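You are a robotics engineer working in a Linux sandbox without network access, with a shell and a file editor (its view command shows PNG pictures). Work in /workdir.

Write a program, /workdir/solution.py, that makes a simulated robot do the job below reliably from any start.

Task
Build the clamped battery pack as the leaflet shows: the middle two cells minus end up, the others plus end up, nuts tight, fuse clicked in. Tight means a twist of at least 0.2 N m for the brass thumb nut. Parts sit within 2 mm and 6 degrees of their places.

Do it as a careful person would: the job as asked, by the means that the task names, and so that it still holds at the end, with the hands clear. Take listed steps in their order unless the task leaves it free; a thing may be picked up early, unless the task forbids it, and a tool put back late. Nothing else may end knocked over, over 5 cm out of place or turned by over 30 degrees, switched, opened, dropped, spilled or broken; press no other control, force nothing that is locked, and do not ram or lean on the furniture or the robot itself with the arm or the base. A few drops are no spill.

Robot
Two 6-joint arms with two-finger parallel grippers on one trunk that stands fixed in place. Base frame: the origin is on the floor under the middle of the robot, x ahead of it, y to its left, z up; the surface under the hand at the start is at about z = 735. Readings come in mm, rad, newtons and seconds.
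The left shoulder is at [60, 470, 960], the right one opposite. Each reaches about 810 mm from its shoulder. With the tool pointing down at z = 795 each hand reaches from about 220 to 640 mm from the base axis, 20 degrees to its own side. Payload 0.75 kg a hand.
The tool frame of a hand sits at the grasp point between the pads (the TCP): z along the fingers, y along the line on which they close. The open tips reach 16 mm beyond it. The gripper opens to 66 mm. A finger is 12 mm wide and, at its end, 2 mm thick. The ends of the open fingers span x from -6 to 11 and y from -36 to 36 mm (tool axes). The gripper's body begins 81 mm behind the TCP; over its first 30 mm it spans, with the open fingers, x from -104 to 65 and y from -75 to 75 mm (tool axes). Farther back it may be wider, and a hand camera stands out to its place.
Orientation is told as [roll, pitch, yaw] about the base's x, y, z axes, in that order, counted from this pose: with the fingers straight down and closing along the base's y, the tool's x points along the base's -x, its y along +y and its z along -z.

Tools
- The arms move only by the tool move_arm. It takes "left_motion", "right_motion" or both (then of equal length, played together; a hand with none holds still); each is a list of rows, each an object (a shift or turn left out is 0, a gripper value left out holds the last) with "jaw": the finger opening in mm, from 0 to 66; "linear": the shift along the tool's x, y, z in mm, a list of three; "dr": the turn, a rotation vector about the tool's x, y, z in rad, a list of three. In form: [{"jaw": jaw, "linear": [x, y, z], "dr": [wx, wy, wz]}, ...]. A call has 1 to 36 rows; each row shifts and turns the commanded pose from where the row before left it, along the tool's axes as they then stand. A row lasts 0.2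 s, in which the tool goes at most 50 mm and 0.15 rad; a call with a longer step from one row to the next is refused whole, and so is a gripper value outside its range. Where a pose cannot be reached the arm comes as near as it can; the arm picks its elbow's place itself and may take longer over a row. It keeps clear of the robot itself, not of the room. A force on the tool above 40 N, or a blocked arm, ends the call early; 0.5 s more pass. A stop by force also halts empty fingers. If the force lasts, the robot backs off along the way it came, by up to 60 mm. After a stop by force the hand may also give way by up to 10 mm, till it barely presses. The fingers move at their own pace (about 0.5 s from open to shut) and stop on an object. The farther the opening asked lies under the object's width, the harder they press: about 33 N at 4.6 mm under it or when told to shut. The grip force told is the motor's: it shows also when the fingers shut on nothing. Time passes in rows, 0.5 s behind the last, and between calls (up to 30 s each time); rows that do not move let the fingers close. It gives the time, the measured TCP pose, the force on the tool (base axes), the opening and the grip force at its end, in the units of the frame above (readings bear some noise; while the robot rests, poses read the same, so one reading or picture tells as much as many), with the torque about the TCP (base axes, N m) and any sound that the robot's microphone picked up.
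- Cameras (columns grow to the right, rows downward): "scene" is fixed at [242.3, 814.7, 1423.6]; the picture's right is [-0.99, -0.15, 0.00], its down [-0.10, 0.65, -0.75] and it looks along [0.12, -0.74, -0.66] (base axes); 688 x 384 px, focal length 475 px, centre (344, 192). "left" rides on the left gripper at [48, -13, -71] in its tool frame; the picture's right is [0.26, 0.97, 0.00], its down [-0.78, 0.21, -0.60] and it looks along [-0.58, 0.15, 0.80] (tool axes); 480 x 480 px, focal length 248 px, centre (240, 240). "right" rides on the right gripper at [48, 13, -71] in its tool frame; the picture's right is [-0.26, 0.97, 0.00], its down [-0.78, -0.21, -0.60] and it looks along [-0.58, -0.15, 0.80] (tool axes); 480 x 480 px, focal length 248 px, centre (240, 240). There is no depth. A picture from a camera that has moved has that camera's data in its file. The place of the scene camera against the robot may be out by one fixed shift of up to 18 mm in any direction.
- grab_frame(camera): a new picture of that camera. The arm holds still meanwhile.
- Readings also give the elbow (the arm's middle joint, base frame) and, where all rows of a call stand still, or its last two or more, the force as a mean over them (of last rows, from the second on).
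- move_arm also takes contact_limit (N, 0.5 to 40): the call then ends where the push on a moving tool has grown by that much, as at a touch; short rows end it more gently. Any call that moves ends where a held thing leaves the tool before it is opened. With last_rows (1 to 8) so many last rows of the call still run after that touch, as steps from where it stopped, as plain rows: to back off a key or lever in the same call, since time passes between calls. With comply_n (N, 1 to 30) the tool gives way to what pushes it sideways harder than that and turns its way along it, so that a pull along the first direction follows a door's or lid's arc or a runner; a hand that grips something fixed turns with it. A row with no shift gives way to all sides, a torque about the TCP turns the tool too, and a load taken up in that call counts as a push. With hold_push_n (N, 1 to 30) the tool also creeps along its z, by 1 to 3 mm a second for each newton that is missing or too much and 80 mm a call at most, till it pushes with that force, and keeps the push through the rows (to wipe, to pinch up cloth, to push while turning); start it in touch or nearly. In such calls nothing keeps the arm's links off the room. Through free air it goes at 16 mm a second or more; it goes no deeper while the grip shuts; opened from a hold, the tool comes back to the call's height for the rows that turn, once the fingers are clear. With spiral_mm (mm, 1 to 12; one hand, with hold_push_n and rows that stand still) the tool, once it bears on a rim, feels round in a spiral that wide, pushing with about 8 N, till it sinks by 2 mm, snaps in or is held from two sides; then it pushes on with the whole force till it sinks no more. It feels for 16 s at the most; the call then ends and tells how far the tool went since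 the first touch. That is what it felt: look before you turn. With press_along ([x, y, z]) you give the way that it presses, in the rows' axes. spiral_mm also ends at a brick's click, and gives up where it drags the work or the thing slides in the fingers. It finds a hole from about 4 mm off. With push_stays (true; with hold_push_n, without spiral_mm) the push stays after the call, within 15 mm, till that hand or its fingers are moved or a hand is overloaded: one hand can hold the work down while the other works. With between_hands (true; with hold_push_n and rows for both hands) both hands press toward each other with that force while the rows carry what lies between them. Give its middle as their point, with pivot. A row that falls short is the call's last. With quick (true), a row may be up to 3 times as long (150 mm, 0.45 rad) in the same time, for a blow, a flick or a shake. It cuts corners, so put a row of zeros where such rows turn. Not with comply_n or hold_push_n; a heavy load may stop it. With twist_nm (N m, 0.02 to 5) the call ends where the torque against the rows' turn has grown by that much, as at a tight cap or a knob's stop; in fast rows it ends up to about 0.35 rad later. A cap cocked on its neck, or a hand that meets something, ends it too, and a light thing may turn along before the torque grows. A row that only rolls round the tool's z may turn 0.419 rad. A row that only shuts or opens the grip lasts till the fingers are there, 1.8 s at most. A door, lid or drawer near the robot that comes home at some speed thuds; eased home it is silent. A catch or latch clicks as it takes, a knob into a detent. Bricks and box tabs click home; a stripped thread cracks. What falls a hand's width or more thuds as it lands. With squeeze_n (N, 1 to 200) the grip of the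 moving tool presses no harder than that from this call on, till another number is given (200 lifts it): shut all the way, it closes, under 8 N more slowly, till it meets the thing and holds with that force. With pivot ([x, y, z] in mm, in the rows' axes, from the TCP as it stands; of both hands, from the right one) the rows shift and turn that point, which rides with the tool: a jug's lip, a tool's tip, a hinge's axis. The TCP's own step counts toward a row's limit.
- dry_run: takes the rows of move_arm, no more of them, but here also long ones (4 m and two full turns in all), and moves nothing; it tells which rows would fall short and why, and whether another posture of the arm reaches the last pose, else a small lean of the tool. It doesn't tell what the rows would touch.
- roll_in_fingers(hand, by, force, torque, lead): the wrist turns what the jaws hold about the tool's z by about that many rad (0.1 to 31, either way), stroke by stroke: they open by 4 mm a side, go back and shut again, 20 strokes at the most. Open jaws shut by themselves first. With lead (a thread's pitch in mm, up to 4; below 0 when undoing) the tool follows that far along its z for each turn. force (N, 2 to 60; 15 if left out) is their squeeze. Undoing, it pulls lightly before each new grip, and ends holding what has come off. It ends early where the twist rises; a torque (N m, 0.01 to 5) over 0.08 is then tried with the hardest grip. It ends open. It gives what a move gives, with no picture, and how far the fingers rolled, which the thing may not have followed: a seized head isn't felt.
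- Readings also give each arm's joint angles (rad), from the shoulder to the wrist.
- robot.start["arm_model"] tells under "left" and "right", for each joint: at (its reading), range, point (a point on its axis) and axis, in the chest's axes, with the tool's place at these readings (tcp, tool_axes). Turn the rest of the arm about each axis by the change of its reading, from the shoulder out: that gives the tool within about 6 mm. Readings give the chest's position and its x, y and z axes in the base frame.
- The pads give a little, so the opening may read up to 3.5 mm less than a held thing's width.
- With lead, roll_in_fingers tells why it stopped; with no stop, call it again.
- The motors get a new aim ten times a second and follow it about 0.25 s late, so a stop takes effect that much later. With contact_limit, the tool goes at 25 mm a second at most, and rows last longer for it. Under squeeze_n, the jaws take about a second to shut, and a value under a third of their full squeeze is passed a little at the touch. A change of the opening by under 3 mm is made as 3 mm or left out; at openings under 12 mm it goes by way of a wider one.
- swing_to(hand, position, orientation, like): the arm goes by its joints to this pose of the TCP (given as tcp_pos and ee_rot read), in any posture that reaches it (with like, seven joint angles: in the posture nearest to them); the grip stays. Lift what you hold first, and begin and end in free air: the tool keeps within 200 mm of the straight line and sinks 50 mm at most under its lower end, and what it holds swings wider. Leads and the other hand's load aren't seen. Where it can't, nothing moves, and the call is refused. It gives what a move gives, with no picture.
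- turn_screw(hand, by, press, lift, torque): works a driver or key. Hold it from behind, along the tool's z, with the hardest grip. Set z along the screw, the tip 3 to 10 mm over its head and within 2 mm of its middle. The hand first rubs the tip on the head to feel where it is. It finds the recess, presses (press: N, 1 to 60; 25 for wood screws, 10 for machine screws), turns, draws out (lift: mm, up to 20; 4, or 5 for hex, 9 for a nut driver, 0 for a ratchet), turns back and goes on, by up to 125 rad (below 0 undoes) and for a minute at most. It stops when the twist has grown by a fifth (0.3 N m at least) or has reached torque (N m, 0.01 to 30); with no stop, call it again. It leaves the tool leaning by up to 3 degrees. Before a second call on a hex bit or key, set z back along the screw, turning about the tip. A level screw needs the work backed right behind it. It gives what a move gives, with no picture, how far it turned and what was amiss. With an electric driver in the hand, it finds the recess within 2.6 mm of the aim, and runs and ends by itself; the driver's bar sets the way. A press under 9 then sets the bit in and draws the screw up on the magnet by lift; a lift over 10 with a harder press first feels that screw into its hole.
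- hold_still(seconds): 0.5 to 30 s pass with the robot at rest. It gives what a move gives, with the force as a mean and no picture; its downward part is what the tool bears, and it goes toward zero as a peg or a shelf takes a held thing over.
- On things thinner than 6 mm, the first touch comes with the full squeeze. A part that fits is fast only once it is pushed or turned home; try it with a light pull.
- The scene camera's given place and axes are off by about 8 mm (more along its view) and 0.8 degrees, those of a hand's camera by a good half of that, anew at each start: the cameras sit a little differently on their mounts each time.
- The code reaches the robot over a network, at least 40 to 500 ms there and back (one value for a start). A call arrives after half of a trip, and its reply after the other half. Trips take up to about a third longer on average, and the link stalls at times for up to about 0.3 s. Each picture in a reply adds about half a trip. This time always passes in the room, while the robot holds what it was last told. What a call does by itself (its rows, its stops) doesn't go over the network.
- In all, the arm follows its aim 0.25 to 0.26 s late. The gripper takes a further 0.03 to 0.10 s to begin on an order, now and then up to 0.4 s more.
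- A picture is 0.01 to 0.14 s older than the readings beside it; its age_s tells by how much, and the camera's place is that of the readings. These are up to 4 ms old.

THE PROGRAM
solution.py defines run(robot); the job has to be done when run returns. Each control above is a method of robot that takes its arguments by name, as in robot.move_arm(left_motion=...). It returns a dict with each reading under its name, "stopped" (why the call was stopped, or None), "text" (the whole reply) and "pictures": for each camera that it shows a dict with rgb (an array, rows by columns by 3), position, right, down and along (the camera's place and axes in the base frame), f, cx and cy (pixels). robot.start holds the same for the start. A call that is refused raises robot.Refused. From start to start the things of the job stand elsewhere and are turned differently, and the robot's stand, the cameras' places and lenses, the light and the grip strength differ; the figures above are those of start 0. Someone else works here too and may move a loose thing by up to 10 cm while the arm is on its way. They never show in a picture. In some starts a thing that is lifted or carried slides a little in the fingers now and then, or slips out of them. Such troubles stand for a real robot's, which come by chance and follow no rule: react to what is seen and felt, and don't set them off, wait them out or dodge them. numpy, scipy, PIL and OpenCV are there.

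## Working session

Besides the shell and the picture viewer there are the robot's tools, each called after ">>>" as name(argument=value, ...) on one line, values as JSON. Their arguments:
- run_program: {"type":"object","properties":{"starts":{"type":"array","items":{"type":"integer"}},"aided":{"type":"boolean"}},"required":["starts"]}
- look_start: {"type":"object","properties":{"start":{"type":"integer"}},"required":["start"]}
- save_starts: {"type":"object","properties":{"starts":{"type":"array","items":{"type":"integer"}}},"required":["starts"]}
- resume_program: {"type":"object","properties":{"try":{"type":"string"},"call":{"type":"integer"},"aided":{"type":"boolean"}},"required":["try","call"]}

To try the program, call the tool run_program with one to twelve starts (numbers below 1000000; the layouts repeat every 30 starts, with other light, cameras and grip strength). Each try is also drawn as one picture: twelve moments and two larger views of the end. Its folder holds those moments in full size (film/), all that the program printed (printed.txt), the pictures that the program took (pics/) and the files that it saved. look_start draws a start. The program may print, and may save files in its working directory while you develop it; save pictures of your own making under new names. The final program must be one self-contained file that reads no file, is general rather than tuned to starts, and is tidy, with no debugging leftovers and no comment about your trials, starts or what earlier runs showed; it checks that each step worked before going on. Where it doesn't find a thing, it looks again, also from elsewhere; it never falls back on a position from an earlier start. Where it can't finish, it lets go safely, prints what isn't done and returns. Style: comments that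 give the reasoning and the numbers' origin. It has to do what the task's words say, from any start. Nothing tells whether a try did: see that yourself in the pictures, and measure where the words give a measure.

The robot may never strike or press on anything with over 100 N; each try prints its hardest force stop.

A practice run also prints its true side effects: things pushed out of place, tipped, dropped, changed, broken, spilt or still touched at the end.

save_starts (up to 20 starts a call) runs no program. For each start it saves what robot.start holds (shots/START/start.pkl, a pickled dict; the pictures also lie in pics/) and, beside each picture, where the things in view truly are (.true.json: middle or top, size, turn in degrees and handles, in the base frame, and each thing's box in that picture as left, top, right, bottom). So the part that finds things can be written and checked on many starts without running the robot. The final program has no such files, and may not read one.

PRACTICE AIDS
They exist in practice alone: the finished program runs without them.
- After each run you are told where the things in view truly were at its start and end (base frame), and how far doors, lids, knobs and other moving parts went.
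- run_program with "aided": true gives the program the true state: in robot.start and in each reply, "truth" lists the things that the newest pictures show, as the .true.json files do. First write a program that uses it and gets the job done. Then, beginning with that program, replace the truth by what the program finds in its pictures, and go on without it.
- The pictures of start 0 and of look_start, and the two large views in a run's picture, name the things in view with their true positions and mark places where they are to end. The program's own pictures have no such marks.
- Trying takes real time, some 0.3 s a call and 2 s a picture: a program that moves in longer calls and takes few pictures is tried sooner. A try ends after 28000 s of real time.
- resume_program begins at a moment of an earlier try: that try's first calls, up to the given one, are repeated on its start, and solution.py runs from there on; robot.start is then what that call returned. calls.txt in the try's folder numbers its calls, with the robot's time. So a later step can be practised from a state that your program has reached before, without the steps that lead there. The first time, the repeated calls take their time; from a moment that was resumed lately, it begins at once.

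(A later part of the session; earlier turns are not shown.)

```bash
cd /workdir; cat src/f_plan.py
```

```text
# ---------------------------------------------------------------------------
# Planning: which hand takes a thing, how, and by what way.
# Costs have no unit.  For scale, leaning the hand by 20 degrees costs 1.
# ---------------------------------------------------------------------------
LEANS = np.array([0, 10, 18, 26, 34, 41, 47]) * DEG
STEEP_LEANS = np.r_[LEANS, np.array([54, 70, 90]) * DEG]       # for what may be found lying on its side
PICK_PLAY, PLACE_PLAY = 10.0, 5.0      # how much wider than a thing the fingers are opened
HOVER = 45.0                           # from this far back a thing is looked at before it is taken
RELAY_COST = 7.0                       # of setting a thing down to take it anew
# The rest of the hand in its own frame, as measured in pictures of it: rail, camera, stalk, housing and wrist.
HAND_BOXES = np.array([[(-31.3, -77, -116), (11.7, 77, -84.7)], [(40, -25, -108), (62, -3, -86)],
                       [(10, -20, -105), (50, 8, -97)], [(-110, -21, -149), (-68, 21, -103)],
                       [(-70, -35, -260), (35, 35, -116)]])
BLADE, KNUCKLE = (np.unique(ConvexHull(corners).equations.round(6), axis=0) for corners in finger_hulls(0)[::2])
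HAND_CORNERS = np.vstack([grid(*box.T) for box in HAND_BOXES[[0, 1, 3, 4]]])
TRUNK = 190, 885       # the robot keeps its hands off its trunk's front (x) and top (z); 15 and 30 mm are added


class Grips:
    """The ways to hold a shape.  `hands[i, k]` is the hand's pose in its frame; k runs over its symmetries."""

    def __init__(self, shape, *pinches):
        rows = [row for pinch in pinches for row in pinch]
        turns = {1: 1, 2: 2, 0: 16}[shape.ends]
        symmetries = self.turns = pose(axes=about(2, np.arange(turns) * 2 * math.pi / turns))
        if shape is SLEEVE:
            symmetries = np.vstack([symmetries, symmetries @ pose(Z * 46, rot(X * math.pi))])
        hands, self.widths, self.costs, self.leans = map(np.array, zip(*rows))
        self.hands = symmetries @ hands[:, None]
        # A nut has to be held square to be screwed on, and a frame held by its holes cannot be built in.
        self.builds = (self.leans == 0) if shape is NUT else self.costs < 2
        if shape in PLATES:      # leaning fingers get only a corner onto 4 mm of copper
            self.costs += 2 * (self.leans / (20 * DEG)) ** 2
            self.builds &= np.abs(self.leans) < 20 * DEG
        if shape is FUSE:        # the camera looks 27 degrees off the fingers; from straight above, no tilt shows
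            self.costs += 4 * np.exp(-((self.leans - 27 * DEG) / (18 * DEG)) ** 2)


def pinch(point, width, yaws=(0,), floor=0.0, cost=0.0, past=4.0, leans=LEANS, frame=pose()):
    """Grips that close across y (turned by a yaw) at a point, leaning either way about the line of closing.

    The tips reach `past` the point, but their corners, 4.9 mm to each side, stay above `floor`.
    """
    for yaw, lean in grid(np.array(yaws) * DEG, np.r_[leans, -leans[1:]]):
        hand = pose(point, rot(Z * yaw) @ rot(Y * lean) @ POINT_DOWN) @ pose(Z * past)
        hand[2, 3] = max(hand[2, 3], floor + 4.9 * abs(math.sin(lean)))
        yield frame @ hand, width, cost, lean


def across(width, floor, yaws=(0,), shifts=(0, -9, 9, -26, 26)):
    """Pinches of a flat part's sides; off its middle, it is more apt to tip in the fingers."""
    return [pinch((x, 0, floor), width, yaws, floor, abs(x) / 20) for x in shifts]


GRIPS = {shape: Grips(shape, *pinches) for shape, pinches in {
    BASE: [pinch((x, 0, 86), 5.8, range(0, 360, 30)) for x in (-ROD_X, ROD_X)],
    # A thing may slide by 9 mm in the fingers, so they reach deep: on the rack, past a plate's underside.
    NARROW: [pinch((0, 0, 0), 46, floor=floor, cost=cost) for floor, cost in ((-3, 0), (0.6, 1.5))],
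    WIDE: [pinch((x, 0, 0), 46, floor=floor, cost=cost + abs(x) / 20)
           for floor, cost in ((-3, 0), (0.6, 1.5)) for x in (0, -8, 8)]
    + [pinch((0, 0, 0), 45, [90], 0.6, cost=3)],
    LOWER: across(56, 1.8) + [pinch((12, 12, 10), 6, (90, 270), cost=2)],
    UPPER: across(56, 1.0, (0, 180)) + [pinch((-12, 12, 5), 7.7, (90, 270), 1.0, cost=2)],
    TERMINAL: across(56, 1.2, (0, 180)) + [pinch((0, 0, 13), 14, (0, 180), 9.5, 0.3),
                                           pinch((0, 0, 13), 34, (90, 270), 9.5, 0.6)],
    PACK: across(56, 74, (0, 180), [0]),       # by the upper frame, which the nuts keep on
    CELL: [pinch((0, 0, z), 18, cost=cost, leans=STEEP_LEANS, frame=frame)
           for z, cost in ((52, 0), (57, 1.9)) for frame in (pose(), END_OVER_END)],
    SLEEVE: [pinch((0, 0, 36), 16, leans=STEEP_LEANS)],
    # The wrist rolls about the TCP, so that and not the middle of the fingertips goes over the nut's axis.
    # A nut that lies up to 9 mm too far off for that can still be fetched by its near side.
    # One that is upturned is taken leaning one way, and laid on its side by leaning the other way.
    NUT: [pinch((-TCP_TO_HAND[0, 3], 0, 7), NUT_WIDTH, floor=3, leans=STEEP_LEANS),
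          pinch((-6, 0, 9.5), NUT_WIDTH, cost=4, past=0, leans=np.array([-47, -50, -54]) * DEG),
          pinch((0, 0, 4.5), NUT_WIDTH, floor=1.2, past=2, leans=np.array([-41, -47, -54]) * DEG, frame=UPTURNED)],
    # A fuse that lies flat is taken by its ends, leaning one way, and stood up by leaning the other way.
    # If it lies too far off for that, it is first fetched: leaning over its blades, or by its top and the blades' tips.
    FUSE: [pinch((x, 0, 23), 8.7, cost=abs(x) / 7, leans=STEEP_LEANS) for x in (0, -7, 7)]
    + [pinch((0, 0, z), 28.6, [90], cost=cost, past=past, leans=np.r_[STEEP_LEANS, np.array([108, 124, 135]) * DEG])
       for z, past, cost in ((22, 4, 0.5), (19, 0, 1.5))]
    + [pinch((0, 0, 4), 30, (0, 180), 1.0, 5, frame=pose((0, -4.35, 15), rot(-X * 90 * DEG)))],
}.items()}
TIPS = np.array([4.9 * X, -4.9 * X])       # the corners of a fingertip


def opening(width, play=PICK_PLAY):
    return min(WIDEST, width + play)


def room(arm, hand, jaw, points, blades=True):
    """How far the points are from the hand, at least.  Its bulky parts are taken 3 mm larger."""
    points = carry(inv(hand), points) * (1, arm.sign, 1)      # the right hand mirrors the left
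    points = points[(points[:, 2] < 30) & (np.abs(points[:, :2] + (25, 0)) < 115).all(1)]
    gaps = [np.maximum(low - points, points - high).max(1) - 3 for low, high in HAND_BOXES]
    points[:, 1] = np.abs(points[:, 1]) - jaw / 2
    gaps += [(points @ piece[:, :3].T + piece[:, 3]).max(1) for piece in (KNUCKLE, BLADE)[:1 + blades]]
    return np.min(gaps, initial=30.0)


def strain(arm, hands, bent=0.75, askew=0.0):
    """Cost of the arm's posture for hand poses; infinite where it cannot be had, or not held over the bench.

    With the elbow bent less than `bent`, or the shoulder near the end of its range, the arm lands less surely.
    """
    _, lift, elbow, forearm, _, roll = np.moveaxis(arm.joints_for(hands), -1, 0)
    lean = np.arccos(np.clip(-hands[..., 2, 2], -1, 1))
    cost = (lean / (20 * DEG)) ** 2 / 2 + (np.maximum(bent - elbow, 0) / 0.3) ** 2 + forearm ** 2 / 2 + roll ** 2 / 20
    cost += (np.maximum(lift - 1.1, 0) / 0.06) ** 2
    corners = np.c_[HAND_CORNERS * (1, arm.sign, 1), np.ones(len(HAND_CORNERS))].T.astype('f4')
    x, z = (hands[..., k, :].astype('f4') @ corners for k in (0, 2))
    clear = (z > np.where(x < TRUNK[0], TRUNK[1], TABLE + 8)).all(-1)
    clear &= hands[..., 2, 3] - 4.9 * np.sin(lean) > TABLE + 0.3
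    level = np.abs(hands[..., 2, 1]) < 0.1 + askew       # both fingertips at one height, unless the thing lies askew
    return np.where(arm.reaches(hands, 0.015) & clear & level & (lean < 68 * DEG), cost, np.inf)


def skewed(hands, skew):
    """Hand poses turned about the vertical through their fingertips."""
    return pose(hands[..., :3, 3], rot(Z * skew) @ hands[..., :3, :3]) if skew else hands


def ease(arm, shape, at, rise=None, skew=0):
    """Cost of the posture for every grip of a thing at a pose (or at many).

    With a `rise` the pose is its seat, and the arm has to reach so far above that, too.
    """
    if at.ndim == 3:       # one by one would be slow, all at once would fill the memory
        return np.vstack([ease(arm, shape, some[None], rise)[0] for some in np.array_split(at, len(at) // 20 + 1)])
    hands = skewed(at[..., None, None, :, :] @ GRIPS[shape].hands, skew)
    if rise is None:
        return strain(arm, hands, askew=np.sort(np.abs(at[..., 2, :3]))[..., 1].max())
    return np.where(arm.reaches(pose(Z * rise) @ hands) & GRIPS[shape].builds[:, None], strain(arm, hands, 1.0), np.inf)


class Move:
    """A plan: the arm, its hand's pose in the thing's frame, the thing's last pose, and how askew it is gripped."""

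    def __init__(self, cost, arm=None, grip=None, width=None, end=None, skew=0):
        self.cost, self.arm, self.grip, self.width, self.end, self.skew = cost, arm, grip, width, end, skew


class Station:
    """A pose at which a thing is taken or let go, and what each way to hold it there costs."""

    def __init__(self, world, thing, at, rise=None, skew=0):
        self.shape, self.pose, self.skew, self.play = thing.shape, at, skew, PICK_PLAY if rise is None else PLACE_PLAY
        self.postures = {arm: ease(arm, thing.shape, at, rise, skew) for arm in world.arms}
        self.around = [points[norm(points[:, :2] - at[:2, 3], axis=1) < 260]
                       for points in (world.solids(thing), world.relief)]
        self.best_turn = functools.cache(self.best_turn)

    def best_turn(self, arm, row):
        """Cost and hand pose of the best among the turns of one grip, by posture and room."""
        grips, postures = GRIPS[self.shape], self.postures[arm][row]
        jaw, best = opening(grips.widths[row], self.play), (np.inf, None)
        for turn in np.argsort(postures):
            if postures[turn] >= best[0]:
                break
            grip = grips.hands[row, turn]
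            hand = skewed(self.pose @ grip, self.skew)
            gap, doubt = (room(arm, hand, jaw, points[points[:, 2] > hand[2, 3] + 1]) for points in self.around)
            gap = min(gap, room(arm, grip, jaw, self.shape.skin, blades=False) + 4)
            # A light part may be brushed by a fingertip.  The relief is a guess, so it forbids nothing.
            cost = postures[turn] + 6 * math.exp(-gap / 3) + 4 * math.exp(-doubt / 12) if gap > -2 else np.inf
            best = min(best, (cost, grip), key=lambda pair: pair[0])
        return best


def plan_move(start, end):
    """The best way to take a thing from one station to another in one go.  Its cost is infinite if there is none."""
    grips, best = GRIPS[start.shape], Move(np.inf)
    for arm in start.postures:
        bounds = start.postures[arm].min(1) + end.postures[arm].min(1) + grips.costs
        for row in np.argsort(bounds):
            if bounds[row] >= best.cost:
                break
            (first, grip), (second, last_grip) = start.best_turn(arm, row), end.best_turn(arm, row)
            if first + second + grips.costs[row] < best.cost:
                best = Move(first + second + grips.costs[row], arm, grip, grips.widths[row],
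                            end.pose @ last_grip @ inv(grip), start.skew)
    return best


def rests_on_bench(shape):
    return [rest for stance in on_bench(shape) for rest in stance.rests]


def relay_spots(world, thing, on_side=False):
    """Free spots for a thing, what it costs to have it stand near tall things there, and each arm's postures."""
    # A round thing may roll on its side, so it is laid there only if that is asked for.
    rests = [rest for rest in rests_on_bench(thing.shape) if thing.shape.ends or (abs(rest[2, 2]) < 0.5) == on_side]
    spots = np.vstack([world.spots(thing, rest, 16) for rest in rests])
    most = 300000 // GRIPS[thing.shape].hands[..., 0, 0].size       # for the sake of time
    spots = spots[np.linspace(0, len(spots) - 1, min(len(spots), most, 700)).astype(int)]
    tall = np.vstack([world.solids(thing), world.relief])
    tall = tall[tall[:, 2] > TABLE + 40][::5, :2]
    crowding = np.array([6 * np.exp(-norm(tall - spot[:2, 3], axis=1).min() / 40) for spot in spots])
    return spots, crowding, {arm: ease(arm, thing.shape, spots).min(-1) for arm in world.arms}


def plan_relay(world, thing, start, end, spots, crowding, postures):
    """The best way to a free spot from which the thing can be taken on to the end."""
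    grips, best = GRIPS[thing.shape], Move(np.inf)
    costs = RELAY_COST + crowding + norm(spots[:, :2, 3] - start.pose[:2, 3], axis=1) / 400
    for station in (start, end):
        rows = {arm: [station.best_turn(arm, row)[0] for row in range(len(grips.costs))] for arm in world.arms}
        costs += np.min([(postures[arm] + rows[arm] + grips.costs).min(-1) for arm in world.arms], 0)
    for tried, k in enumerate(np.argsort(costs)[:160:4]):
        if costs[k] + tried / 3 >= best.cost:
            break
        spot = Station(world, thing, spots[k])
        move = plan_move(start, spot)
        move.cost += plan_move(spot, end).cost + RELAY_COST
        best = min(best, move, key=lambda move: move.cost)
    return best


def drawn_in(arm, hand, least=0.0):
    """The hand pose moved toward its shoulder by so much, and further till it can be reached."""
    inward = np.append(unit((shoulder(arm.sign) - hand[:3, 3])[:2]), 0)
    hands = pose(np.arange(least, 250, 5)[:, None] * inward) @ hand
    return hands[arm.reaches(hands).argmax()]


def sweep(joints):
    """Rows of joint angles through these waypoints, easing in and out of each."""
    rows = []
    for a, b in zip(joints, joints[1:]):
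        # At the fastest, 0.13 rad a row, and 0.075 rad (about 40 mm) for the three joints that carry the hand.
        count = int(np.max(np.abs(b - a) / np.repeat([0.075, 0.13], 3)) * math.pi / 2) + 2
        if np.abs(b - a).max() > 1e-3:
            rows += list(a + (b - a) * (1 - np.cos(np.linspace(0, math.pi, count + 1)[1:, None])) / 2)
    return np.array(rows or joints[-1:])


def route(world, arm, goal):
    """Rows of joint angles to a hand pose: up, across with room to spare, and down."""
    points = np.vstack([world.solids(arm.held)[::2], world.relief])
    load = carry(arm.held.grip, np.vstack(arm.held.shape.hulls)) if arm.held else np.zeros((1, 3))
    low, high = load.min(0), load.max(0)
    sag = 20 if arm.held and arm.held.shape is PACK else 0       # under its 0.6 kg, as measured far out
    best = np.inf, None
    for rise, pull in grid(np.arange(0, 200, 20), [0, 50, 110]):
        cost = rise / 40 + pull / 50
        if cost >= best[0]:
            continue
        level = min(arm.hand[2, 3], goal[2, 3]) + rise
        first, last = (pose(Z * max(0, level - end[2, 3])) @ end for end in (arm.hand, goal))
        ways = arm.joints_for(np.array([drawn_in(arm, first), drawn_in(arm, first, pull),
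                                        drawn_in(arm, last, pull), drawn_in(arm, last)]))
        for hand in pose(-Z * sag) @ arm.hand_at(sweep(ways)[::2]):
            near = points[norm(points[:, :2] - hand[:2, 3], axis=1) < 240]
            seen = carry(inv(hand), near)
            gap = min(room(arm, hand, max(arm.jaw, 20), near), carry(hand, load)[:, 2].min() - TABLE - BLOCK_TOP,
                      np.maximum(low - seen, seen - high).max(1).min(initial=30))
            cost += max(0, 24 - gap) ** 2 / 40      # in motion the hand strays by 10 mm and more
        if cost < best[0]:
            best = cost, ways
    first, last = arm.hand_at(best[1][[0, -1]])
    return np.vstack([arm.straight(arm.hand, first, 20), sweep(best[1]), arm.straight(last, goal, 20)])


def plan_task(world, pack, task):
    """A thing for a task (or None), a move for it, and whether that ends in the pack rather than on the way there."""
    seat, rise = pack @ pose(Z * task.drop) @ task.seat, task.gate + 30
    loose = [thing for thing in world.all(task.shape) if thing.seat is None]
    # What has fallen onto the pack or onto another plate is in the way, so it comes first.
    fallen = [thing for thing in loose
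              if thing.stacked or np.abs(carry(inv(pack), thing.middle)[:2] / (62, 29)).max() < 1]
    things = sorted(fallen or list(filter(task.takes, loose)) or loose,
                    key=lambda thing: norm(thing.middle - seat[:3, 3]))
    if not things:
        return None, Move(np.inf), False
    end = Station(world, things[0], seat, rise)
    spots, best = functools.cache(lambda thing: relay_spots(world, thing)), (None, Move(np.inf), False)
    # Where no hand gets square to a thing, the fingers come askew and turn it as they close.
    for skew, cost in ((0, 0), (10, 5), (-10, 5), (20, 12), (-20, 12)):
        starts = functools.cache(lambda thing: Station(world, thing, thing.pose, skew=skew * DEG))
        for final in (True, False):
            for rank, thing in enumerate(things):
                if best[1].cost > cost + (1 if final else RELAY_COST + 3 + 6 * rank):
                    move = (plan_move(starts(thing), end) if final
                            else plan_relay(world, thing, starts(thing), end, *spots(thing)))
                    move.cost += cost
                    best = min(best, (thing, move, final), key=lambda option: option[1].cost)
    # No one grip turns a fallen nut over, or stands it up however it lies.  Then it is first laid on its side to suit.
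    for thing in things:
        if not best[0] and thing.shape is NUT and thing.pose[2, 2] < 0.5:
            upright = Station(world.with_only([]), thing, flat(420, 0, TABLE))       # mid bench, for either hand
            move = plan_relay(world, thing, Station(world, thing, thing.pose), upright,
                              *relay_spots(world, thing, on_side=True))
            best = (thing, move, False) if move.arm else best
    return best


def awkwardness(sites, x):
    """How ill poses of the pack suit the tightening of its nut at x.  Up to 1 will do.

    The hand on that nut's side has to stand upright over it, which the links allow up to 582 mm from its shoulder.
    The other leans onto the other nut, up to 680 mm off.  They clear each other if the pack is within 32 degrees of
    crosswise.
    """
    middle, half = sites[..., :2, 3], x * sites[..., :2, 0]
    near, far = (np.where(sign * half[..., 1:] > 0, shoulder(1)[:2], shoulder(-1)[:2]) for sign in (1, -1))
    return np.max([(norm(middle + half - near, axis=-1) - 482) / 100, (norm(middle - half - far, axis=-1) - 580) / 100,
                   np.abs(sites[..., 0, 0]) / math.sin(32 * DEG)], 0)


def apart(sites, other):
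    """About how far the pack's ends move between poses."""
    return norm((sites - other)[..., :2, [0, 3]] * (60, 1), axis=(-2, -1))


def nut_costs(sites, x, last):
    """The cost of tightening the nut at x with the pack at these sites, and then the other unless this is the last."""
    this, other = (4 * ill ** 2 + 12 * (ill > 1) for ill in (awkwardness(sites, x), awkwardness(sites, -x)))
    return 2 * this + (not last) * np.minimum(other, 16)


def task_costs(world, thing, task):
    """A function that gives a task's cost for sites of the pack, by the grips that the thing's rest allows."""
    grips, relayed = GRIPS[thing.shape], relay_spots(world, thing)[2]
    taking = {arm: np.minimum(ease(arm, thing.shape, thing.pose).min(-1), relayed[arm].min(0) + RELAY_COST)
              + grips.costs for arm in world.arms}
    costs = lambda sites: np.min([(ease(arm, thing.shape, sites @ task.seat, task.rise).min(-1) + taking[arm]).min(-1)
                                  for arm in world.arms], 0)
    return lambda sites: np.maximum(costs(sites), costs(pose(-X * 15) @ sites))  # with room to spare from the trunk


def plan_shift(world, pack, costs_at):
    """The move that brings the stacked pack to a site that suits the next step, by a function that gives its costs."""
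    best, start = Move(np.inf), Station(world, pack, pack.pose)
    for margin, cost in ((18, 0), (12, 2), (7, 6)):
        spots = world.spots(pack, pose(), margin)
        # Well in from the bench's front edge, and by a short way.
        costs = cost + np.exp((310 - spots[:, 0, 3]) / 20) + apart(spots, pack.pose) / 80
        costs += costs_at(spots) if len(spots) else 0
        for k in np.argsort(costs)[:30]:
            if costs[k] < best.cost:
                move = plan_move(start, Station(world, pack, spots[k]))
                move.cost += costs[k]
                best = min(best, move, key=lambda move: move.cost)
    return best


def in_the_way(world, site):
    """The things on the bench that lie too near to where the base is to stand."""
    near = distance_to(Thing(PACK, site).footprint()) < 12
    return [thing for thing in world.things
            if thing.shape is not BASE and thing.underside < 2 and (near & thing.footprint()).any()]


def plan_setup(world, site, tasks):
    """The next thing to move and its move, so that the base comes to stand at a site.  No thing if it stands there."""
    base = world.all(BASE)[0]
    if apart(base.pose, site) < 8:
        return None, Move(0)
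    for thing in in_the_way(world, site):
        task = next(task for task in tasks if task.shape is thing.shape)
        seat = Station(world.with_only([]), thing, site @ task.seat, task.gate + 30)
        reserved = world.with_only(world.things + [Thing(PACK, site)])
        return thing, plan_relay(reserved, thing, Station(world, thing, thing.pose), seat,
                                 *relay_spots(reserved, thing))
    return base, plan_move(Station(world, base, base.pose), Station(world, base, site))


def rehearse(world, site, tasks):
    """What the job would cost with the base at this site, as the growing pack gets in the way."""
    world, total = world.with_only(map(copy.copy, world.things)), 0
    while (plan := plan_setup(world, site, tasks))[0]:
        thing, move = plan
        if not move.arm:
            return np.inf
        thing.pose, total = move.end, total + move.cost
    for task in tasks:
        thing, move, _ = plan_task(world, site, task)
        total += min(move.cost, 100)
        if thing:
            thing.pose, thing.seat = site @ task.seat, task.seat
    return total


def plan_site(world, tasks):
    """The base's pose in which the job is easiest.  Loose parts can be cleared away for it, the rack and block not."""
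    base, loose = world.all(BASE)[0], list(world.things)
    bench = world.with_only(thing for thing in world.things if thing.underside > 2)

    def shifting(sites):       # what it would cost to shift the stacked pack for its nuts
        ill = np.array([awkwardness(sites, x) for x in (-ROD_X, ROD_X)])
        return np.clip((ill - 0.75) * 50, 0, 12).sum(0)

    sites, extras = base.pose[None], np.zeros(1)
    for margin, cost in ((18, 0), (12, 3), (7, 8)):
        free = bench.spots(base, pose(), margin)
        stretch = sum((norm(free[:, :2, 3] - shoulder(arm.sign)[:2], axis=1) / 300) ** 4 for arm in world.arms)
        free = free[np.argsort(stretch + shifting(free) / 3)[:330:3]]
        sites, extras = np.vstack([sites, free]), np.r_[extras, np.full(len(free), RELAY_COST + cost)]
    extras += shifting(sites)
    # The cost by reach alone ranks the sites that are worth rehearsing.
    costs = extras + [0, *(RELAY_COST * len(in_the_way(world, site)) for site in sites[1:])]
    for task in tasks:
        thing = next((thing for thing in loose if task.takes(thing)), None)
        if thing:
            loose.remove(thing)
            direct = relayed = np.inf
            for arm in world.arms:
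                onward = ease(arm, task.shape, sites @ task.seat, task.rise).min(-1) + GRIPS[task.shape].costs
                direct = np.minimum(direct, (onward + ease(arm, task.shape, thing.pose).min(-1)).min(-1))
                relayed = np.minimum(relayed, onward.min(-1) + RELAY_COST + 2)
            costs += np.minimum(direct, relayed)
    tried = []
    for k in np.argsort(costs):
        # Over the whole job, the clearances add 20 at least.
        if len(tried) == 8 or any(costs[k] + 20 + 6 * len(tried) >= cost for cost, _ in tried):
            break
        if all(apart(sites[k], other) > 35 for _, other in tried):
            tried.append((extras[k] + rehearse(world, sites[k], tasks), sites[k]))
    cost, site = min(tried, key=lambda pair: pair[0])
    return site if cost < np.inf else base.pose
```

View /workdir/runs/048_start196/film.png

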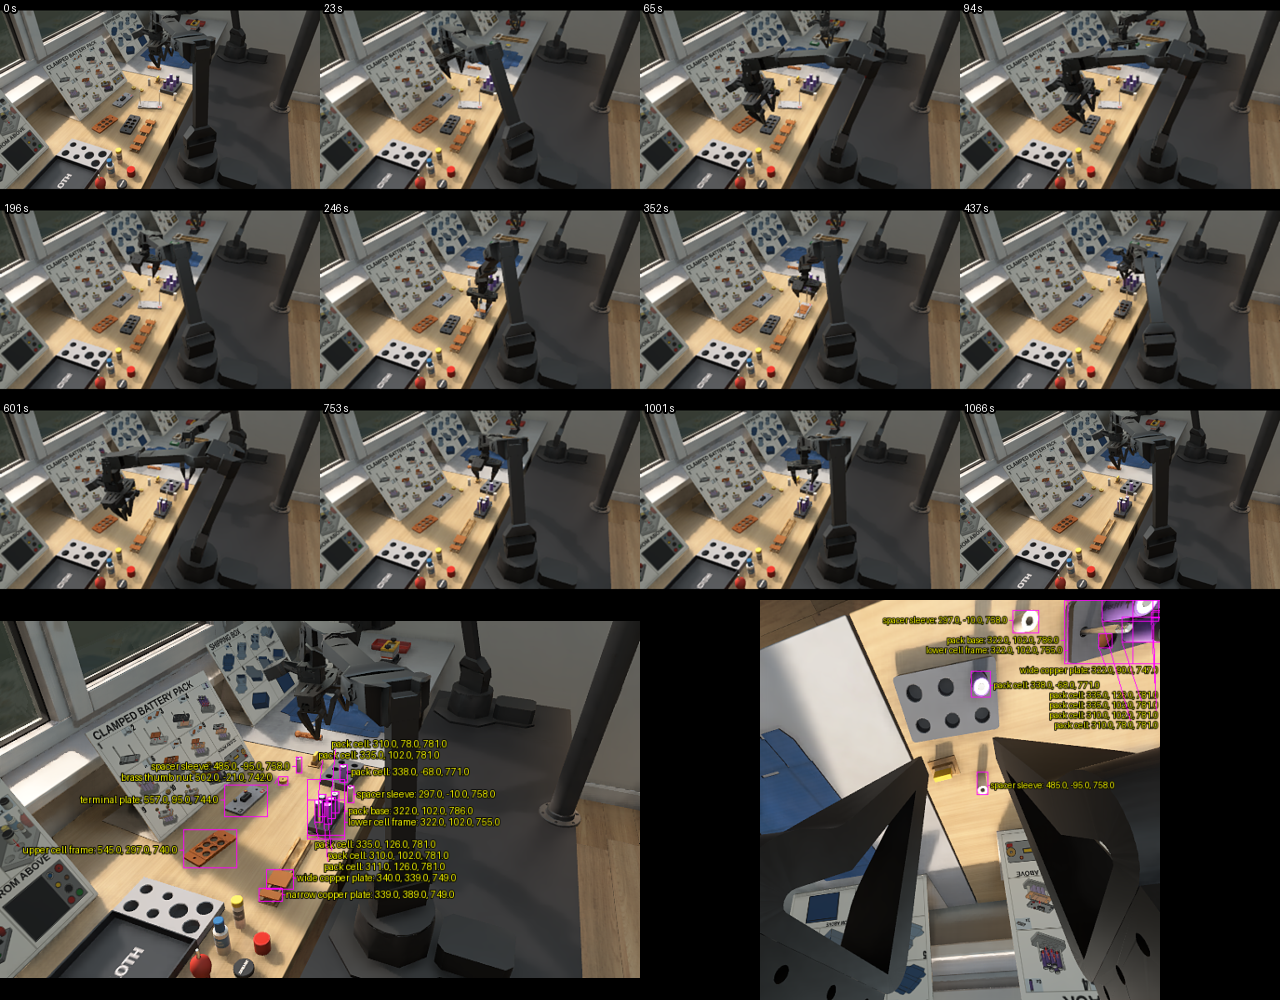

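View /workdir/runs/048_start202/film.png

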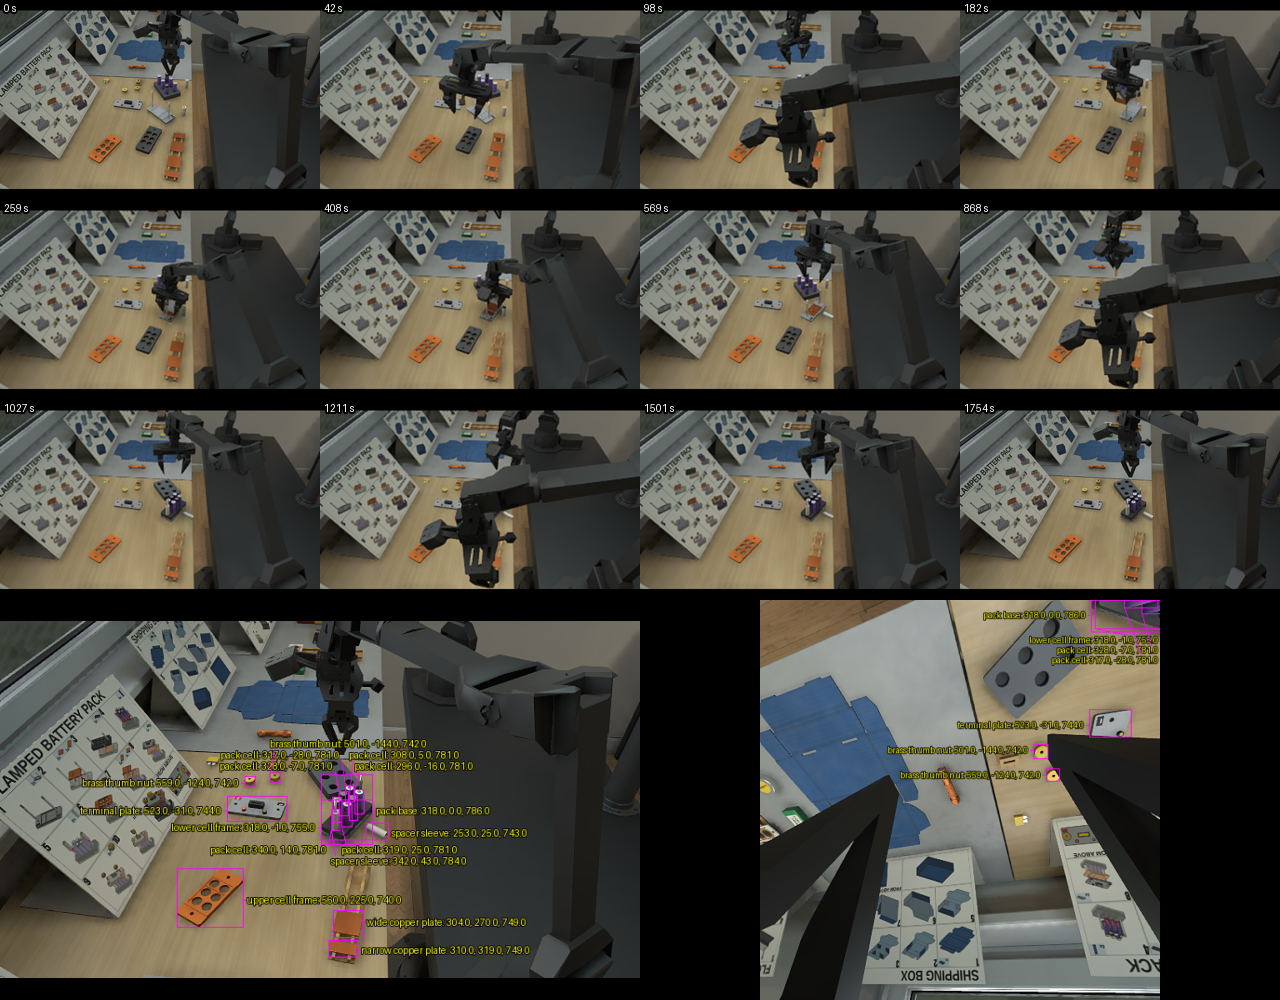

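```bash
cd /workdir; cat src/g_steps.py | sed -n 1,420p
```

```text
# ---------------------------------------------------------------------------
# The job.
# ---------------------------------------------------------------------------
class Task:
    """One part to build in: its seat in the pack, and the height of the rim or the rods' tips that it has to pass."""

    def __init__(self, words, shape, seat, rim):
        self.words, self.shape, self.seat = words, shape, seat
        self.drop = {NARROW: 7, WIDE: 7, CELL: 6}.get(shape, 0)     # the fingers have no room to take it any lower
        self.on_rods = shape in (*SLABS, SLEEVE, NUT)
        bottom = carry(seat, shape.skin)[:, 2].min()
        self.gate = rim - bottom                                    # so high over its seat it must be lined up
        self.rise = max(self.gate + 32, ROD_TOP + 22 - bottom)      # from here up it is clear of the pack

    def takes(self, thing):
        """Whether this loose thing will do.  A cell is not turned over: two of the six stand minus end up."""
        return thing.shape is self.shape and thing.seat is None and thing.pose[2, 2] * self.seat[2, 2] > -0.5


CLAMPED = 91.0     # the top of the terminal plate, which the nuts bear on
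THREAD = 6.0       # a nut slips onto its rod till it is so far over that
LEAD = 1.0         # and then goes down by this much a turn
TIGHT = 0.2        # N m, from the task
# The wrist's own friction adds 0.05 N m to a reading, which scatters by 0.03.  So two readings of SURE are the least
# that counts as tight.  More is asked, stroke by stroke, though the pads may slip over the nut's corners first.
SURE = TIGHT + 0.05
TWISTS = SURE + np.array([0.05, 0.05, 0.05, 0.03, 0.03, 0.03])
STROKE = 5.15      # the roll of the wrist in one stroke, well within its range
# The leaflet's steps.  Each seat's height is the sum of the parts under it.
TASKS = [
    Task('narrow plate into the base', NARROW, flat(-24, 0, 10), 12),
    Task('wide plate into the base', WIDE, flat(12, 0, 10), 12),
    Task('lower frame', LOWER, flat(0, 0, 14), ROD_TOP),
    *(Task('cell, minus end up', CELL, flat(x, y, 14) @ END_OVER_END, 26) for x, y in SLOTS if x == 0),
    *(Task('cell, plus end up', CELL, flat(x, y, 14), 26) for x, y in SLOTS if x != 0),
    *(Task('sleeve', SLEEVE, flat(x, 0, 26), ROD_TOP) for x in (-ROD_X, ROD_X)),
    Task('upper frame', UPPER, flat(0, 0, 72), ROD_TOP),
    Task('wide plate into the upper frame', WIDE, flat(-12, 0, 79), 81),
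    Task('narrow plate into the upper frame', NARROW, flat(24, 0, 79), 81),
    Task('terminal plate', TERMINAL, flat(0, 0, 83), ROD_TOP),
    *(Task('nut', NUT, flat(x, 0, CLAMPED + THREAD), ROD_TOP) for x in (-ROD_X, ROD_X)),
    Task('fuse', FUSE, flat(0, 0, 92), 102),
]
# How far a thing may sit from where it is believed to in the fingers: along x, along z, and turned about y.
AS_TAKEN = (1.7, 0.7, 0.015)       # it still stands at its known height
UNMOVED = (0.3, 0.5, 0.01)
AS_CARRIED = (0.3, 3.3, 0.09)      # it can have slid down or tipped
AFTER_A_SLIP = (2.5, 4.1, 0.15)
# Where a part that does not go in is tried next: again at the middle, then on two rings round it.
SEARCH = [(0, 0), (0, 0), *circle(0.9)[::3], *circle(1.7)[1::2]]


def looking(x, y, z, yaw, lean):
    """Hand pose whose camera looks toward `yaw`, with the fingers leaning that way; angles in degrees."""
    return pose((x, y, z), rot(Z * yaw * DEG) @ rot(-Y * lean * DEG) @ POINT_DOWN)


PARKED = {'left': looking(310, 470, 980, 0, -10), 'right': looking(310, -470, 980, 0, -10)}
# These cover the bench from two sides at least, and vary every joint for the sake of the calibration.
SURVEY = {'left': [(300, 400, 950, 0, -10), (470, 380, 940, -10, -10), (440, 150, 940, -25, -8),
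                   (290, 130, 950, -20, -10), (380, 90, 930, 50, -5), (400, 250, 930, -110, 0),
                   (520, 120, 930, -50, 12)],
          'right': [(300, -260, 950, 0, -10), (420, -100, 940, 20, 0), (290, -40, 950, 15, -8), (340, -40, 930, 95, 0),
                    (370, 40, 920, 60, 18), (480, -30, 920, 45, 18), (400, -100, 920, -45, 0)]}


class Job:
    def __init__(self, robot):
        self.robot = robot
        self.arms = [Arm(robot, 'left'), Arm(robot, 'right')]
        self.world = World(self.arms)
        self.built = []          # the things in the pack, from the base up
        self.pack = None         # the pack's pose
        self.done = {}           # for each task that is done, its thing
        self.twist = 0.0         # the twist that both nuts have been found to bear

    # ----- moving and looking -----

    def look(self, arm):
        if arm.held:
            arm.held.pose = arm.hand @ arm.held.grip
        return View(self.robot.grab_frame(camera=arm.side)['pictures'][arm.side], arm)

    def travel(self, arm, hand, jaw=None):
        """Go to a pose by a clear way, with the other arm parked unless it holds the pack down."""
        for other in self.arms:
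            if other is not arm and other.bend > 0 and norm((other.hand - PARKED[other.side])[:3, 3]) > 40:
                other.follow(route(self.world, other, PARKED[other.side]))
        if jaw is not None and abs(jaw - arm.jaw) < 1:
            jaw = None
        arm.command = None       # over thousands of rows the summed command drifts, so it is set anew
        if not arm.follow(route(self.world, arm, hand), jaw=jaw):
            raise Trouble(f'the {arm.side} arm was stopped on its way')

    def survey(self):
        """Learn where the cameras and the hands truly are, and find all the parts."""
        world, views = self.world, []
        for arm in self.arms:
            arm.jump(arm.joints_for(PARKED[arm.side]))
        for arm in self.arms:
            self.travel(arm, looking(*SURVEY[arm.side][0]))
            fingers = []
            for jaw in (20, 35, 50):
                arm.grip(jaw)
                fingers.append(self.look(arm))
            arm.mount = find_mount(fingers, arm.sign)
            own = []
            for place in SURVEY[arm.side]:
                self.travel(arm, looking(*place), WIDEST)
                own.append(self.look(arm))
            arm.wood = find_wood(own)
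            views += own
        world.find_bearings(views)
        for shape in COUNTS:
            world.discover(shape, views)
            if shape in (TERMINAL, CELL, FUSE):
                world.calibrate()
        world.chart(views)

    def views_of(self, point, count=2, before=None):
        """Pictures of a point from 170 mm off, from sides as different as can be had, also from a camera's `before`."""
        hands = np.array([looking(*point, *angles) @ pose((20, 0, -170))
                          for angles in grid(range(0, 360, 30), [0, 15, 30])])
        arm = min((arm for arm in self.arms if not arm.held), key=lambda arm: np.sort(strain(arm, hands))[4])
        costs, points = strain(arm, hands), np.vstack([self.world.solids(None), self.world.relief])
        costs += [(30 - room(arm, hand, WIDEST, points)) / 3 for hand in hands]
        sides, views = unit((hands @ arm.mount)[:, :2, 3] - point[:2]), []
        while len(views) < count and costs.min() < np.inf:
            if before is not None:
                costs += 3 * (1 + sides @ unit(before[:2, 3] - point[:2])) ** 2
            self.travel(arm, hands[costs.argmin()], WIDEST)
            views.append(self.look(arm))
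            before = views[-1].camera
        return views

    def searching(self, likely):
        """Pictures from round a likely point, then from all over the bench."""
        points = sorted(grid([340, 520], [-220, -40, 140, 320]), key=lambda point: norm(point - likely[:2]))
        return (self.views_of(np.append(point[:2], TABLE)) for point in [likely] + points)

    def search(self, shape):
        """Look until all things of a shape are known.  Tells whether they are."""
        world = self.world
        likely = next((thing.middle for thing in world.all(shape)), (420, 100))       # at its fellows, or mid bench
        for views in self.searching(world.last_seen.get(shape, likely)) if shape in world.missing() else ():
            world.review(views)
            if shape not in world.missing():
                break
        if shape in world.missing() and shape in world.last_seen:
            world.rummage(shape, self.views_of(np.append(world.last_seen[shape][:2], TABLE), 4))
        return shape not in world.missing()

    def find_pack(self):
        """Measure the pack's pose anew.  Someone may have shifted it, but is taken not to have turned it round."""
        deck = self.deck
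        raised = on_bench(deck.shape)[0].moved(pose(Z * deck.seat[2, 3]))
        loose = [thing for thing in self.world.things if thing.seat is None]
        for views in self.searching(self.pack[:3, 3]):
            fits = []
            for view in views:
                for pack in [self.pack] + view.candidates(raised, loose)[:4]:
                    pack = pack @ EITHER_WAY[int(pack[:3, 0] @ self.pack[:3, 0] < 0)]
                    others = [(thing.shape, pack @ thing.seat) for thing in self.built if thing is not deck]
                    fits.append(view.sight(deck.shape, pack @ deck.seat, 10, 1.5, blockers=others))
            fit = best_of(fit for fit in fits if good(fit, 0.6, 0.25))
            # At its old place a poorer fit will do, since a fallen part may lie on it.
            if good(fit, 0.7, 0) or fit and apart(fit.pose, deck.pose) < 4:
                return self.move_pack(fit.pose @ inv(deck.seat))
        raise Trouble('the pack is nowhere to be seen')

    # ----- taking and setting down -----

    def pick(self, thing, move):
        """Take a thing as planned.  Tells whether it did; if not, what is known of the thing has changed."""
        arm, world, planned = move.arm, self.world, thing.pose
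        jaw = opening(move.width + 20 * abs(move.skew), 7 if thing.shape in PLATES else PICK_PLAY)
        self.travel(arm, skewed(planned @ move.grip, move.skew) @ pose(-Z * HOVER), jaw)
        view = self.look(arm)
        fit = world.sight(view, thing, 8, sink=1.5)
        if not good(fit, 0.57 if thing.stacked else 0.7, 0.25) or abs(fit.pose[2, 3] - planned[2, 3]) > 4:
            world.forget(thing)
            world.review([view])
            return False
        thing.pose = levelled(fit.pose, planned)
        if world.orient(thing, [view]):
            # Pictures may go on disagreeing about the wide plate, and there the fingers will tell.
            thing.handled = thing.shape is WIDE
            return False
        if thing in world.stays and norm((thing.pose - planned)[:3, 3]) < 4:
            thing.fits.append(fit)
            world.calibrate()
        world.touch(thing)
        thing.pose = pose(fit.pose[:3, 3], levelled(fit.pose, planned)[:3, :3])
        hand = skewed(thing.pose @ move.grip, move.skew)
        if not arm.reaches(hand):
            return False
        arm.land(hand, 1.5, 0.7 if 0 < move.grip[2, 3] < 1.5 else 1.2, -hand[:3, 2] * 10)  # finer just over the bench
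        if (arm.hand - hand)[2, 3] < 4:       # else a fingertip stands on the thing, and closing would drag it away
            arm.grip(0)
        # The wide plate is 45 by 46 mm, and the pads give 0.9 mm on it.  On other things they give up to 3.5 mm.
        turned = thing.shape is WIDE and round(arm.jaw + 0.9) + move.width == 45 + 46
        if turned or not -4.5 < arm.jaw - move.width < 2:
            if thing.shape is WIDE:
                thing.pose, thing.handled = thing.pose @ flat(0, 0, 0, 90 * DEG * turned), turned
            if thing.shape in PLATES and not turned and self.at_pack(thing.middle):
                world.forget(thing)       # the fingers may have flung it off, or into its pocket
            arm.grip(jaw)
            arm.line(hand @ pose(-Z * HOVER))
            return False
        # Closing has centred the thing between the fingers and squared it to them.
        off = unstep(inv(hand) @ arm.hand) * (1, 0, 1, 0, 1, 0)
        arm.held, arm.clasp, thing.grip = thing, arm.jaw, inv(move.grip @ step(off))
        thing.handled, thing.askew = True, False
        self.check_held(self.look(arm), (AS_TAKEN, AFTER_A_SLIP))
        arm.line(drawn_in(arm, pose(Z * 30) @ arm.hand))
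        return True

    def check_held(self, view, doubts=(UNMOVED, AS_CARRIED, AFTER_A_SLIP)):
        """Measure anew how the thing sits in the fingers.  Tells whether the picture showed that."""
        arm, thing, best = view.arm, view.arm.held, None
        blockers = self.world.blockers(thing, thing.pose)
        for doubt in doubts:       # a farther move is believed only if it explains the picture clearly better
            fit = view.sight_held(thing.shape, thing.grip, doubt, blockers)
            least = 0.86 if thing.shape in PLATES and doubt is not doubts[0] else 0.6  # copper on copper fits many ways
            if good(fit, max(least, best.share + 0.06 if best else 0), 0.1):
                best = fit
            if good(best, 0.88, 0.1):
                break
        if best:
            thing.pose, thing.grip = best.pose, inv(arm.hand) @ best.pose
        return best is not None

    def let_go(self, arm):
        """Open the fingers as far as the neighbours allow."""
        thing, hand = arm.held, arm.hand
        points = self.world.solids(thing)
        points = points[points[:, 2] > hand[2, 3] + 1.5]
        jaws = [opening(arm.jaw + 1.5, play) for play in (20, 14, 9, PLACE_PLAY)]
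        thing.pose, thing.grip, arm.held = hand @ thing.grip, None, None
        arm.grip(next((jaw for jaw in jaws if room(arm, hand, jaw, points) > 3), jaws[-1]))

    def set_down(self, thing, move):
        """Stand the held thing on the bench, and see that it stands there."""
        arm = move.arm
        self.travel(arm, drawn_in(arm, pose(Z * 35) @ move.end @ inv(thing.grip)))
        self.check_held(self.look(arm))
        hand = move.end @ inv(thing.grip)
        # Fingertips that are pressed to the bench jam as they open.
        hand[2, 3] += max(-2, TABLE + 1 - carry(hand, TIPS)[:, 2].min())
        arm.line(pose(Z * 10) @ hand)
        arm.line(hand, 3)
        arm.settle()
        self.let_go(arm)
        thing.pose = levelled(thing.pose, move.end)
        arm.line(hand @ pose(-Z * HOVER))
        fit = self.world.sight(self.look(arm), thing, 6)
        if good(fit, 0.7, 0.25):
            thing.pose, thing.fits = levelled(fit.pose, move.end), [fit]
            self.world.stays.append(thing)
        else:
            self.world.forget(thing)

    def put_down(self, arm):
        """Stand the held thing on the nearest free spot.  If the grip allows none of its rests, let it down as held."""
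        thing, world = arm.held, self.world
        as_held = pose(axes=(arm.hand @ thing.grip)[:3, :3])
        as_held[2, 3] = -carry(as_held, thing.shape.skin)[:, 2].min()
        for rests in (rests_on_bench(thing.shape), [as_held]):
            spots = np.vstack([world.spots(thing, rest, 16) for rest in rests])
            if thing.shape.ends == 0:
                spots = (spots[:, None] @ GRIPS[thing.shape].turns).reshape(-1, 4, 4)
            hands, points = pose(Z * 5) @ spots @ inv(thing.grip), np.vstack([world.solids(thing), world.relief])
            costs = strain(arm, hands) + norm(hands[:, :2, 3] - arm.hand[:2, 3], axis=1) / 200
            if costs.min(initial=np.inf) < np.inf:
                best = min(np.argsort(costs)[:300:3],
                           key=lambda k: costs[k] + 8 * math.exp(-room(arm, hands[k], opening(arm.jaw), points) / 8))
                return self.set_down(thing, Move(0, arm, end=spots[best]))
        raise Trouble(f'there is no place for the {thing.shape.name}')

    # ----- the pack -----

    def move_pack(self, pack):
        self.pack = pack
        for thing in self.built:
            thing.pose = pack @ thing.seat

    def at_pack(self, point):
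        """Whether a point is over the pack or within 25 mm of its ends."""
        return bool(self.built) and norm(point[:2] - self.pack[:2, 3]) < 90

    @property
    def deck(self):
        """The uppermost big part in the pack, which is what shows best of it."""
        return [thing for thing in self.built if thing.shape in SLABS][-1]

    def sight_pack(self, view, on_rods, span=None):
        """Measure the pack's pose: afresh within `span` mm, or else as a small correction.  Tells whether it showed."""
        world, deck = self.world, self.deck
        blockers = world.blockers(deck, deck.pose)
        fit = None if span else view.refine(deck.shape, deck.pose, spread(0.7, (0.003, 0.003, 0.006)), blockers)
        if not good(fit, 0.75, 0.15):
            fit = best_of([fit, world.sight(view, deck, span or 4, sink=1.5)])
        if good(fit, 0, 0.3) and not good(fit, 0.7, 0):       # its place is in plain view, so it has been dragged
            farther = world.sight(view, deck, 13, sink=1.5)
            fit = farther if good(farther, 0.8, 0.3) else fit
            if not good(fit, 0.6, 0):
                raise Trouble('the pack is not where it was')
        if not good(fit, 0.6, 0.15):
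            return False
        self.move_pack(fit.pose @ inv(deck.seat))
        if on_rods and deck.shape is not BASE:      # the frames have 0.6 mm of play on the rods
            blockers = [(thing.shape, thing.pose) for thing in self.built[1:] + [view.arm.held] if thing]
            fit = view.refine(RODS, self.pack, spread((0.5, 0.5, 0.2), (0.001, 0.001, 0.008)), blockers)
            if good(fit, 0.5, 0.02):
                self.move_pack(fit.pose)
        return True

    def vantage(self, view, hand):
        """A pose near this one from which the pack shows well past the fingers and what they hold.

        The way there should lead beside the pack rather than over it, where a falling part would do harm.
        """
        arm, deck = view.arm, self.deck
        mount = inv(arm.hand) @ view.camera

        def worth(at):
            camera = inv(at @ mount)
            others = [(thing.shape, camera @ thing.pose) for thing in self.built if thing is not deck]
            others.append((arm.held.shape, inv(mount) @ arm.held.grip))
            weights = view.outline(deck.shape, camera @ deck.pose, others)[3]
            passing = norm(np.linspace(arm.hand[:2, 3], at[:2, 3], 20) - self.pack[:2, 3], axis=1).min()
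            costs = 0.5 * norm((at - hand)[:3, 3]) + 110 * math.exp(-(passing / 75) ** 4)
            return 15 * min(weights.sum(), 220) ** 0.5 - costs if arm.reaches(at, 0.02) else -np.inf

        across = range(-120, 121, 30)
        return max(pose(grid(across, across, [0])) @ hand, key=worth)

    def aim(self, arm, task):
        """See in one picture how the thing is held and where the pack stands.  Tells whether it showed both."""
        view = self.look(arm)
        return self.check_held(view) & self.sight_pack(view, task.on_rods)

    def miss(self, thing, at=None):
        """How far a thing's middle is from its seat, in the pack's axes."""
        middle = thing.shape.middle
        return carry(inv(self.pack) @ (thing.pose if at is None else at), middle) - carry(thing.seat, middle)

    def build_in(self, task, thing, move):
        """Bring the held thing to its seat and let go of it there."""
        arm = move.arm
        thing.seat = pose(-Z * task.drop) @ inv(self.pack) @ move.end

        def over(height, aside=(0, 0)):
            """The hand's pose that holds the thing so high over its seat.  A plate levels itself as it drops."""
            grip = pose(thing.grip[:3, 3], inv(move.grip)[:3, :3]) if task.shape in PLATES else thing.grip
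            return self.pack @ pose((*aside, height)) @ thing.seat @ inv(grip)

        view = self.look(arm)
        seen = self.check_held(view)
        for last in (False, True):
            self.travel(arm, self.vantage(view, drawn_in(arm, over(task.rise))))
            view = self.look(arm)
            seen |= self.check_held(view)
            with contextlib.suppress(Trouble):
                if self.sight_pack(view, task.on_rods, 8):
                    break
            if last:
                raise Trouble('the pack does not show past the hand')
            self.find_pack()
        if not seen or not arm.reaches(np.array([over(0), over(task.gate + 8)]), -0.01).all():
            raise Trouble(f'the {task.shape.name} sits askew in the fingers')
        arm.line(drawn_in(arm, over(task.rise)), 15)
        arm.line(over(task.gate + 30))
        self.aim(arm, task)
        if task.shape in PLATES:       # touching the ridge with a plate would drag the light base along
            self.line_up(arm, task, over, max(4.2, 3.8 - carry(inv(thing.grip), TIPS)[:, 2].min()))
        else:
            (self.plug if task.shape is FUSE else self.insert)(arm, task, over)
        self.let_go(arm)
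        arm.line(pose(Z * 45) @ arm.hand, 6)
        views = [self.look(arm)]
        self.raise_hands()
        if task.shape in PLATES:       # only pictures from several sides tell the 2 mm between pocket and ridge
            views += self.views_of(self.pack[:3, 3] + Z * task.seat[2, 3], 2, views[0].camera)
            for other, plate in list(self.done.items()):       # the fingers may have jolted its neighbour
                if other.shape in PLATES and other.seat[2, 3] == task.seat[2, 3]:
                    self.inspect(views, other, plate)
        self.inspect(views, task, thing)

    def raise_hands(self):
        """Raise a hand that is at the pack till it and its load are clear of the rods and the fuse."""
        for arm in self.arms:
            lowest = carry(arm.hand @ arm.held.grip, arm.held.shape.skin)[:, 2].min() if arm.held else arm.hand[2, 3]
            low = lowest < TABLE + ROD_TOP + 25
            if self.built and arm.bend > 0 and low and norm((arm.hand - self.pack)[:2, 3]) < 110:
                arm.line(drawn_in(arm, pose(Z * (TABLE + ROD_TOP + 30 - lowest)) @ arm.hand), 6)

    def offset(self, views, task, thing, span):
        """A thing's pose against its seat, from all the pictures that show it within `span` mm of that.  Else None."""
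        sightings, rims, plate = [], [], task.shape in PLATES
        there = not plate
        for view in views:
            anchored = False
            with contextlib.suppress(Trouble):       # the thing is not yet known to hide part of the pack
                anchored = self.sight_pack(view, task.on_rods, 4)
            seat = self.pack @ thing.seat
            blockers = self.world.blockers(thing, seat)
            fit = view.sight(thing.shape, seat, span, *((1.0, 0.02) if plate else (2.5, 0.03)), blockers)
            if good(fit, 0.6, 0.2):
                sightings.append((fit, inv(view.camera) @ seat))
                there = there or view.copper(thing.shape, fit.pose) > 0.3       # glare can spoil any one picture
            if plate and anchored:
                rims += view.rim(thing.shape, seat, blockers)
        if not sightings or not there:
            return None
        # Near its pocket a plate has several edges side by side, which a fit of the whole outline may mix up.
        rough, fine = agreed((span, span, 2.5, 0.03, 0.03, 0.1), sightings), rim_offset(rims)
        return rough if fine is None or norm(rough[:2, 3]) > 3.5 else fine
```

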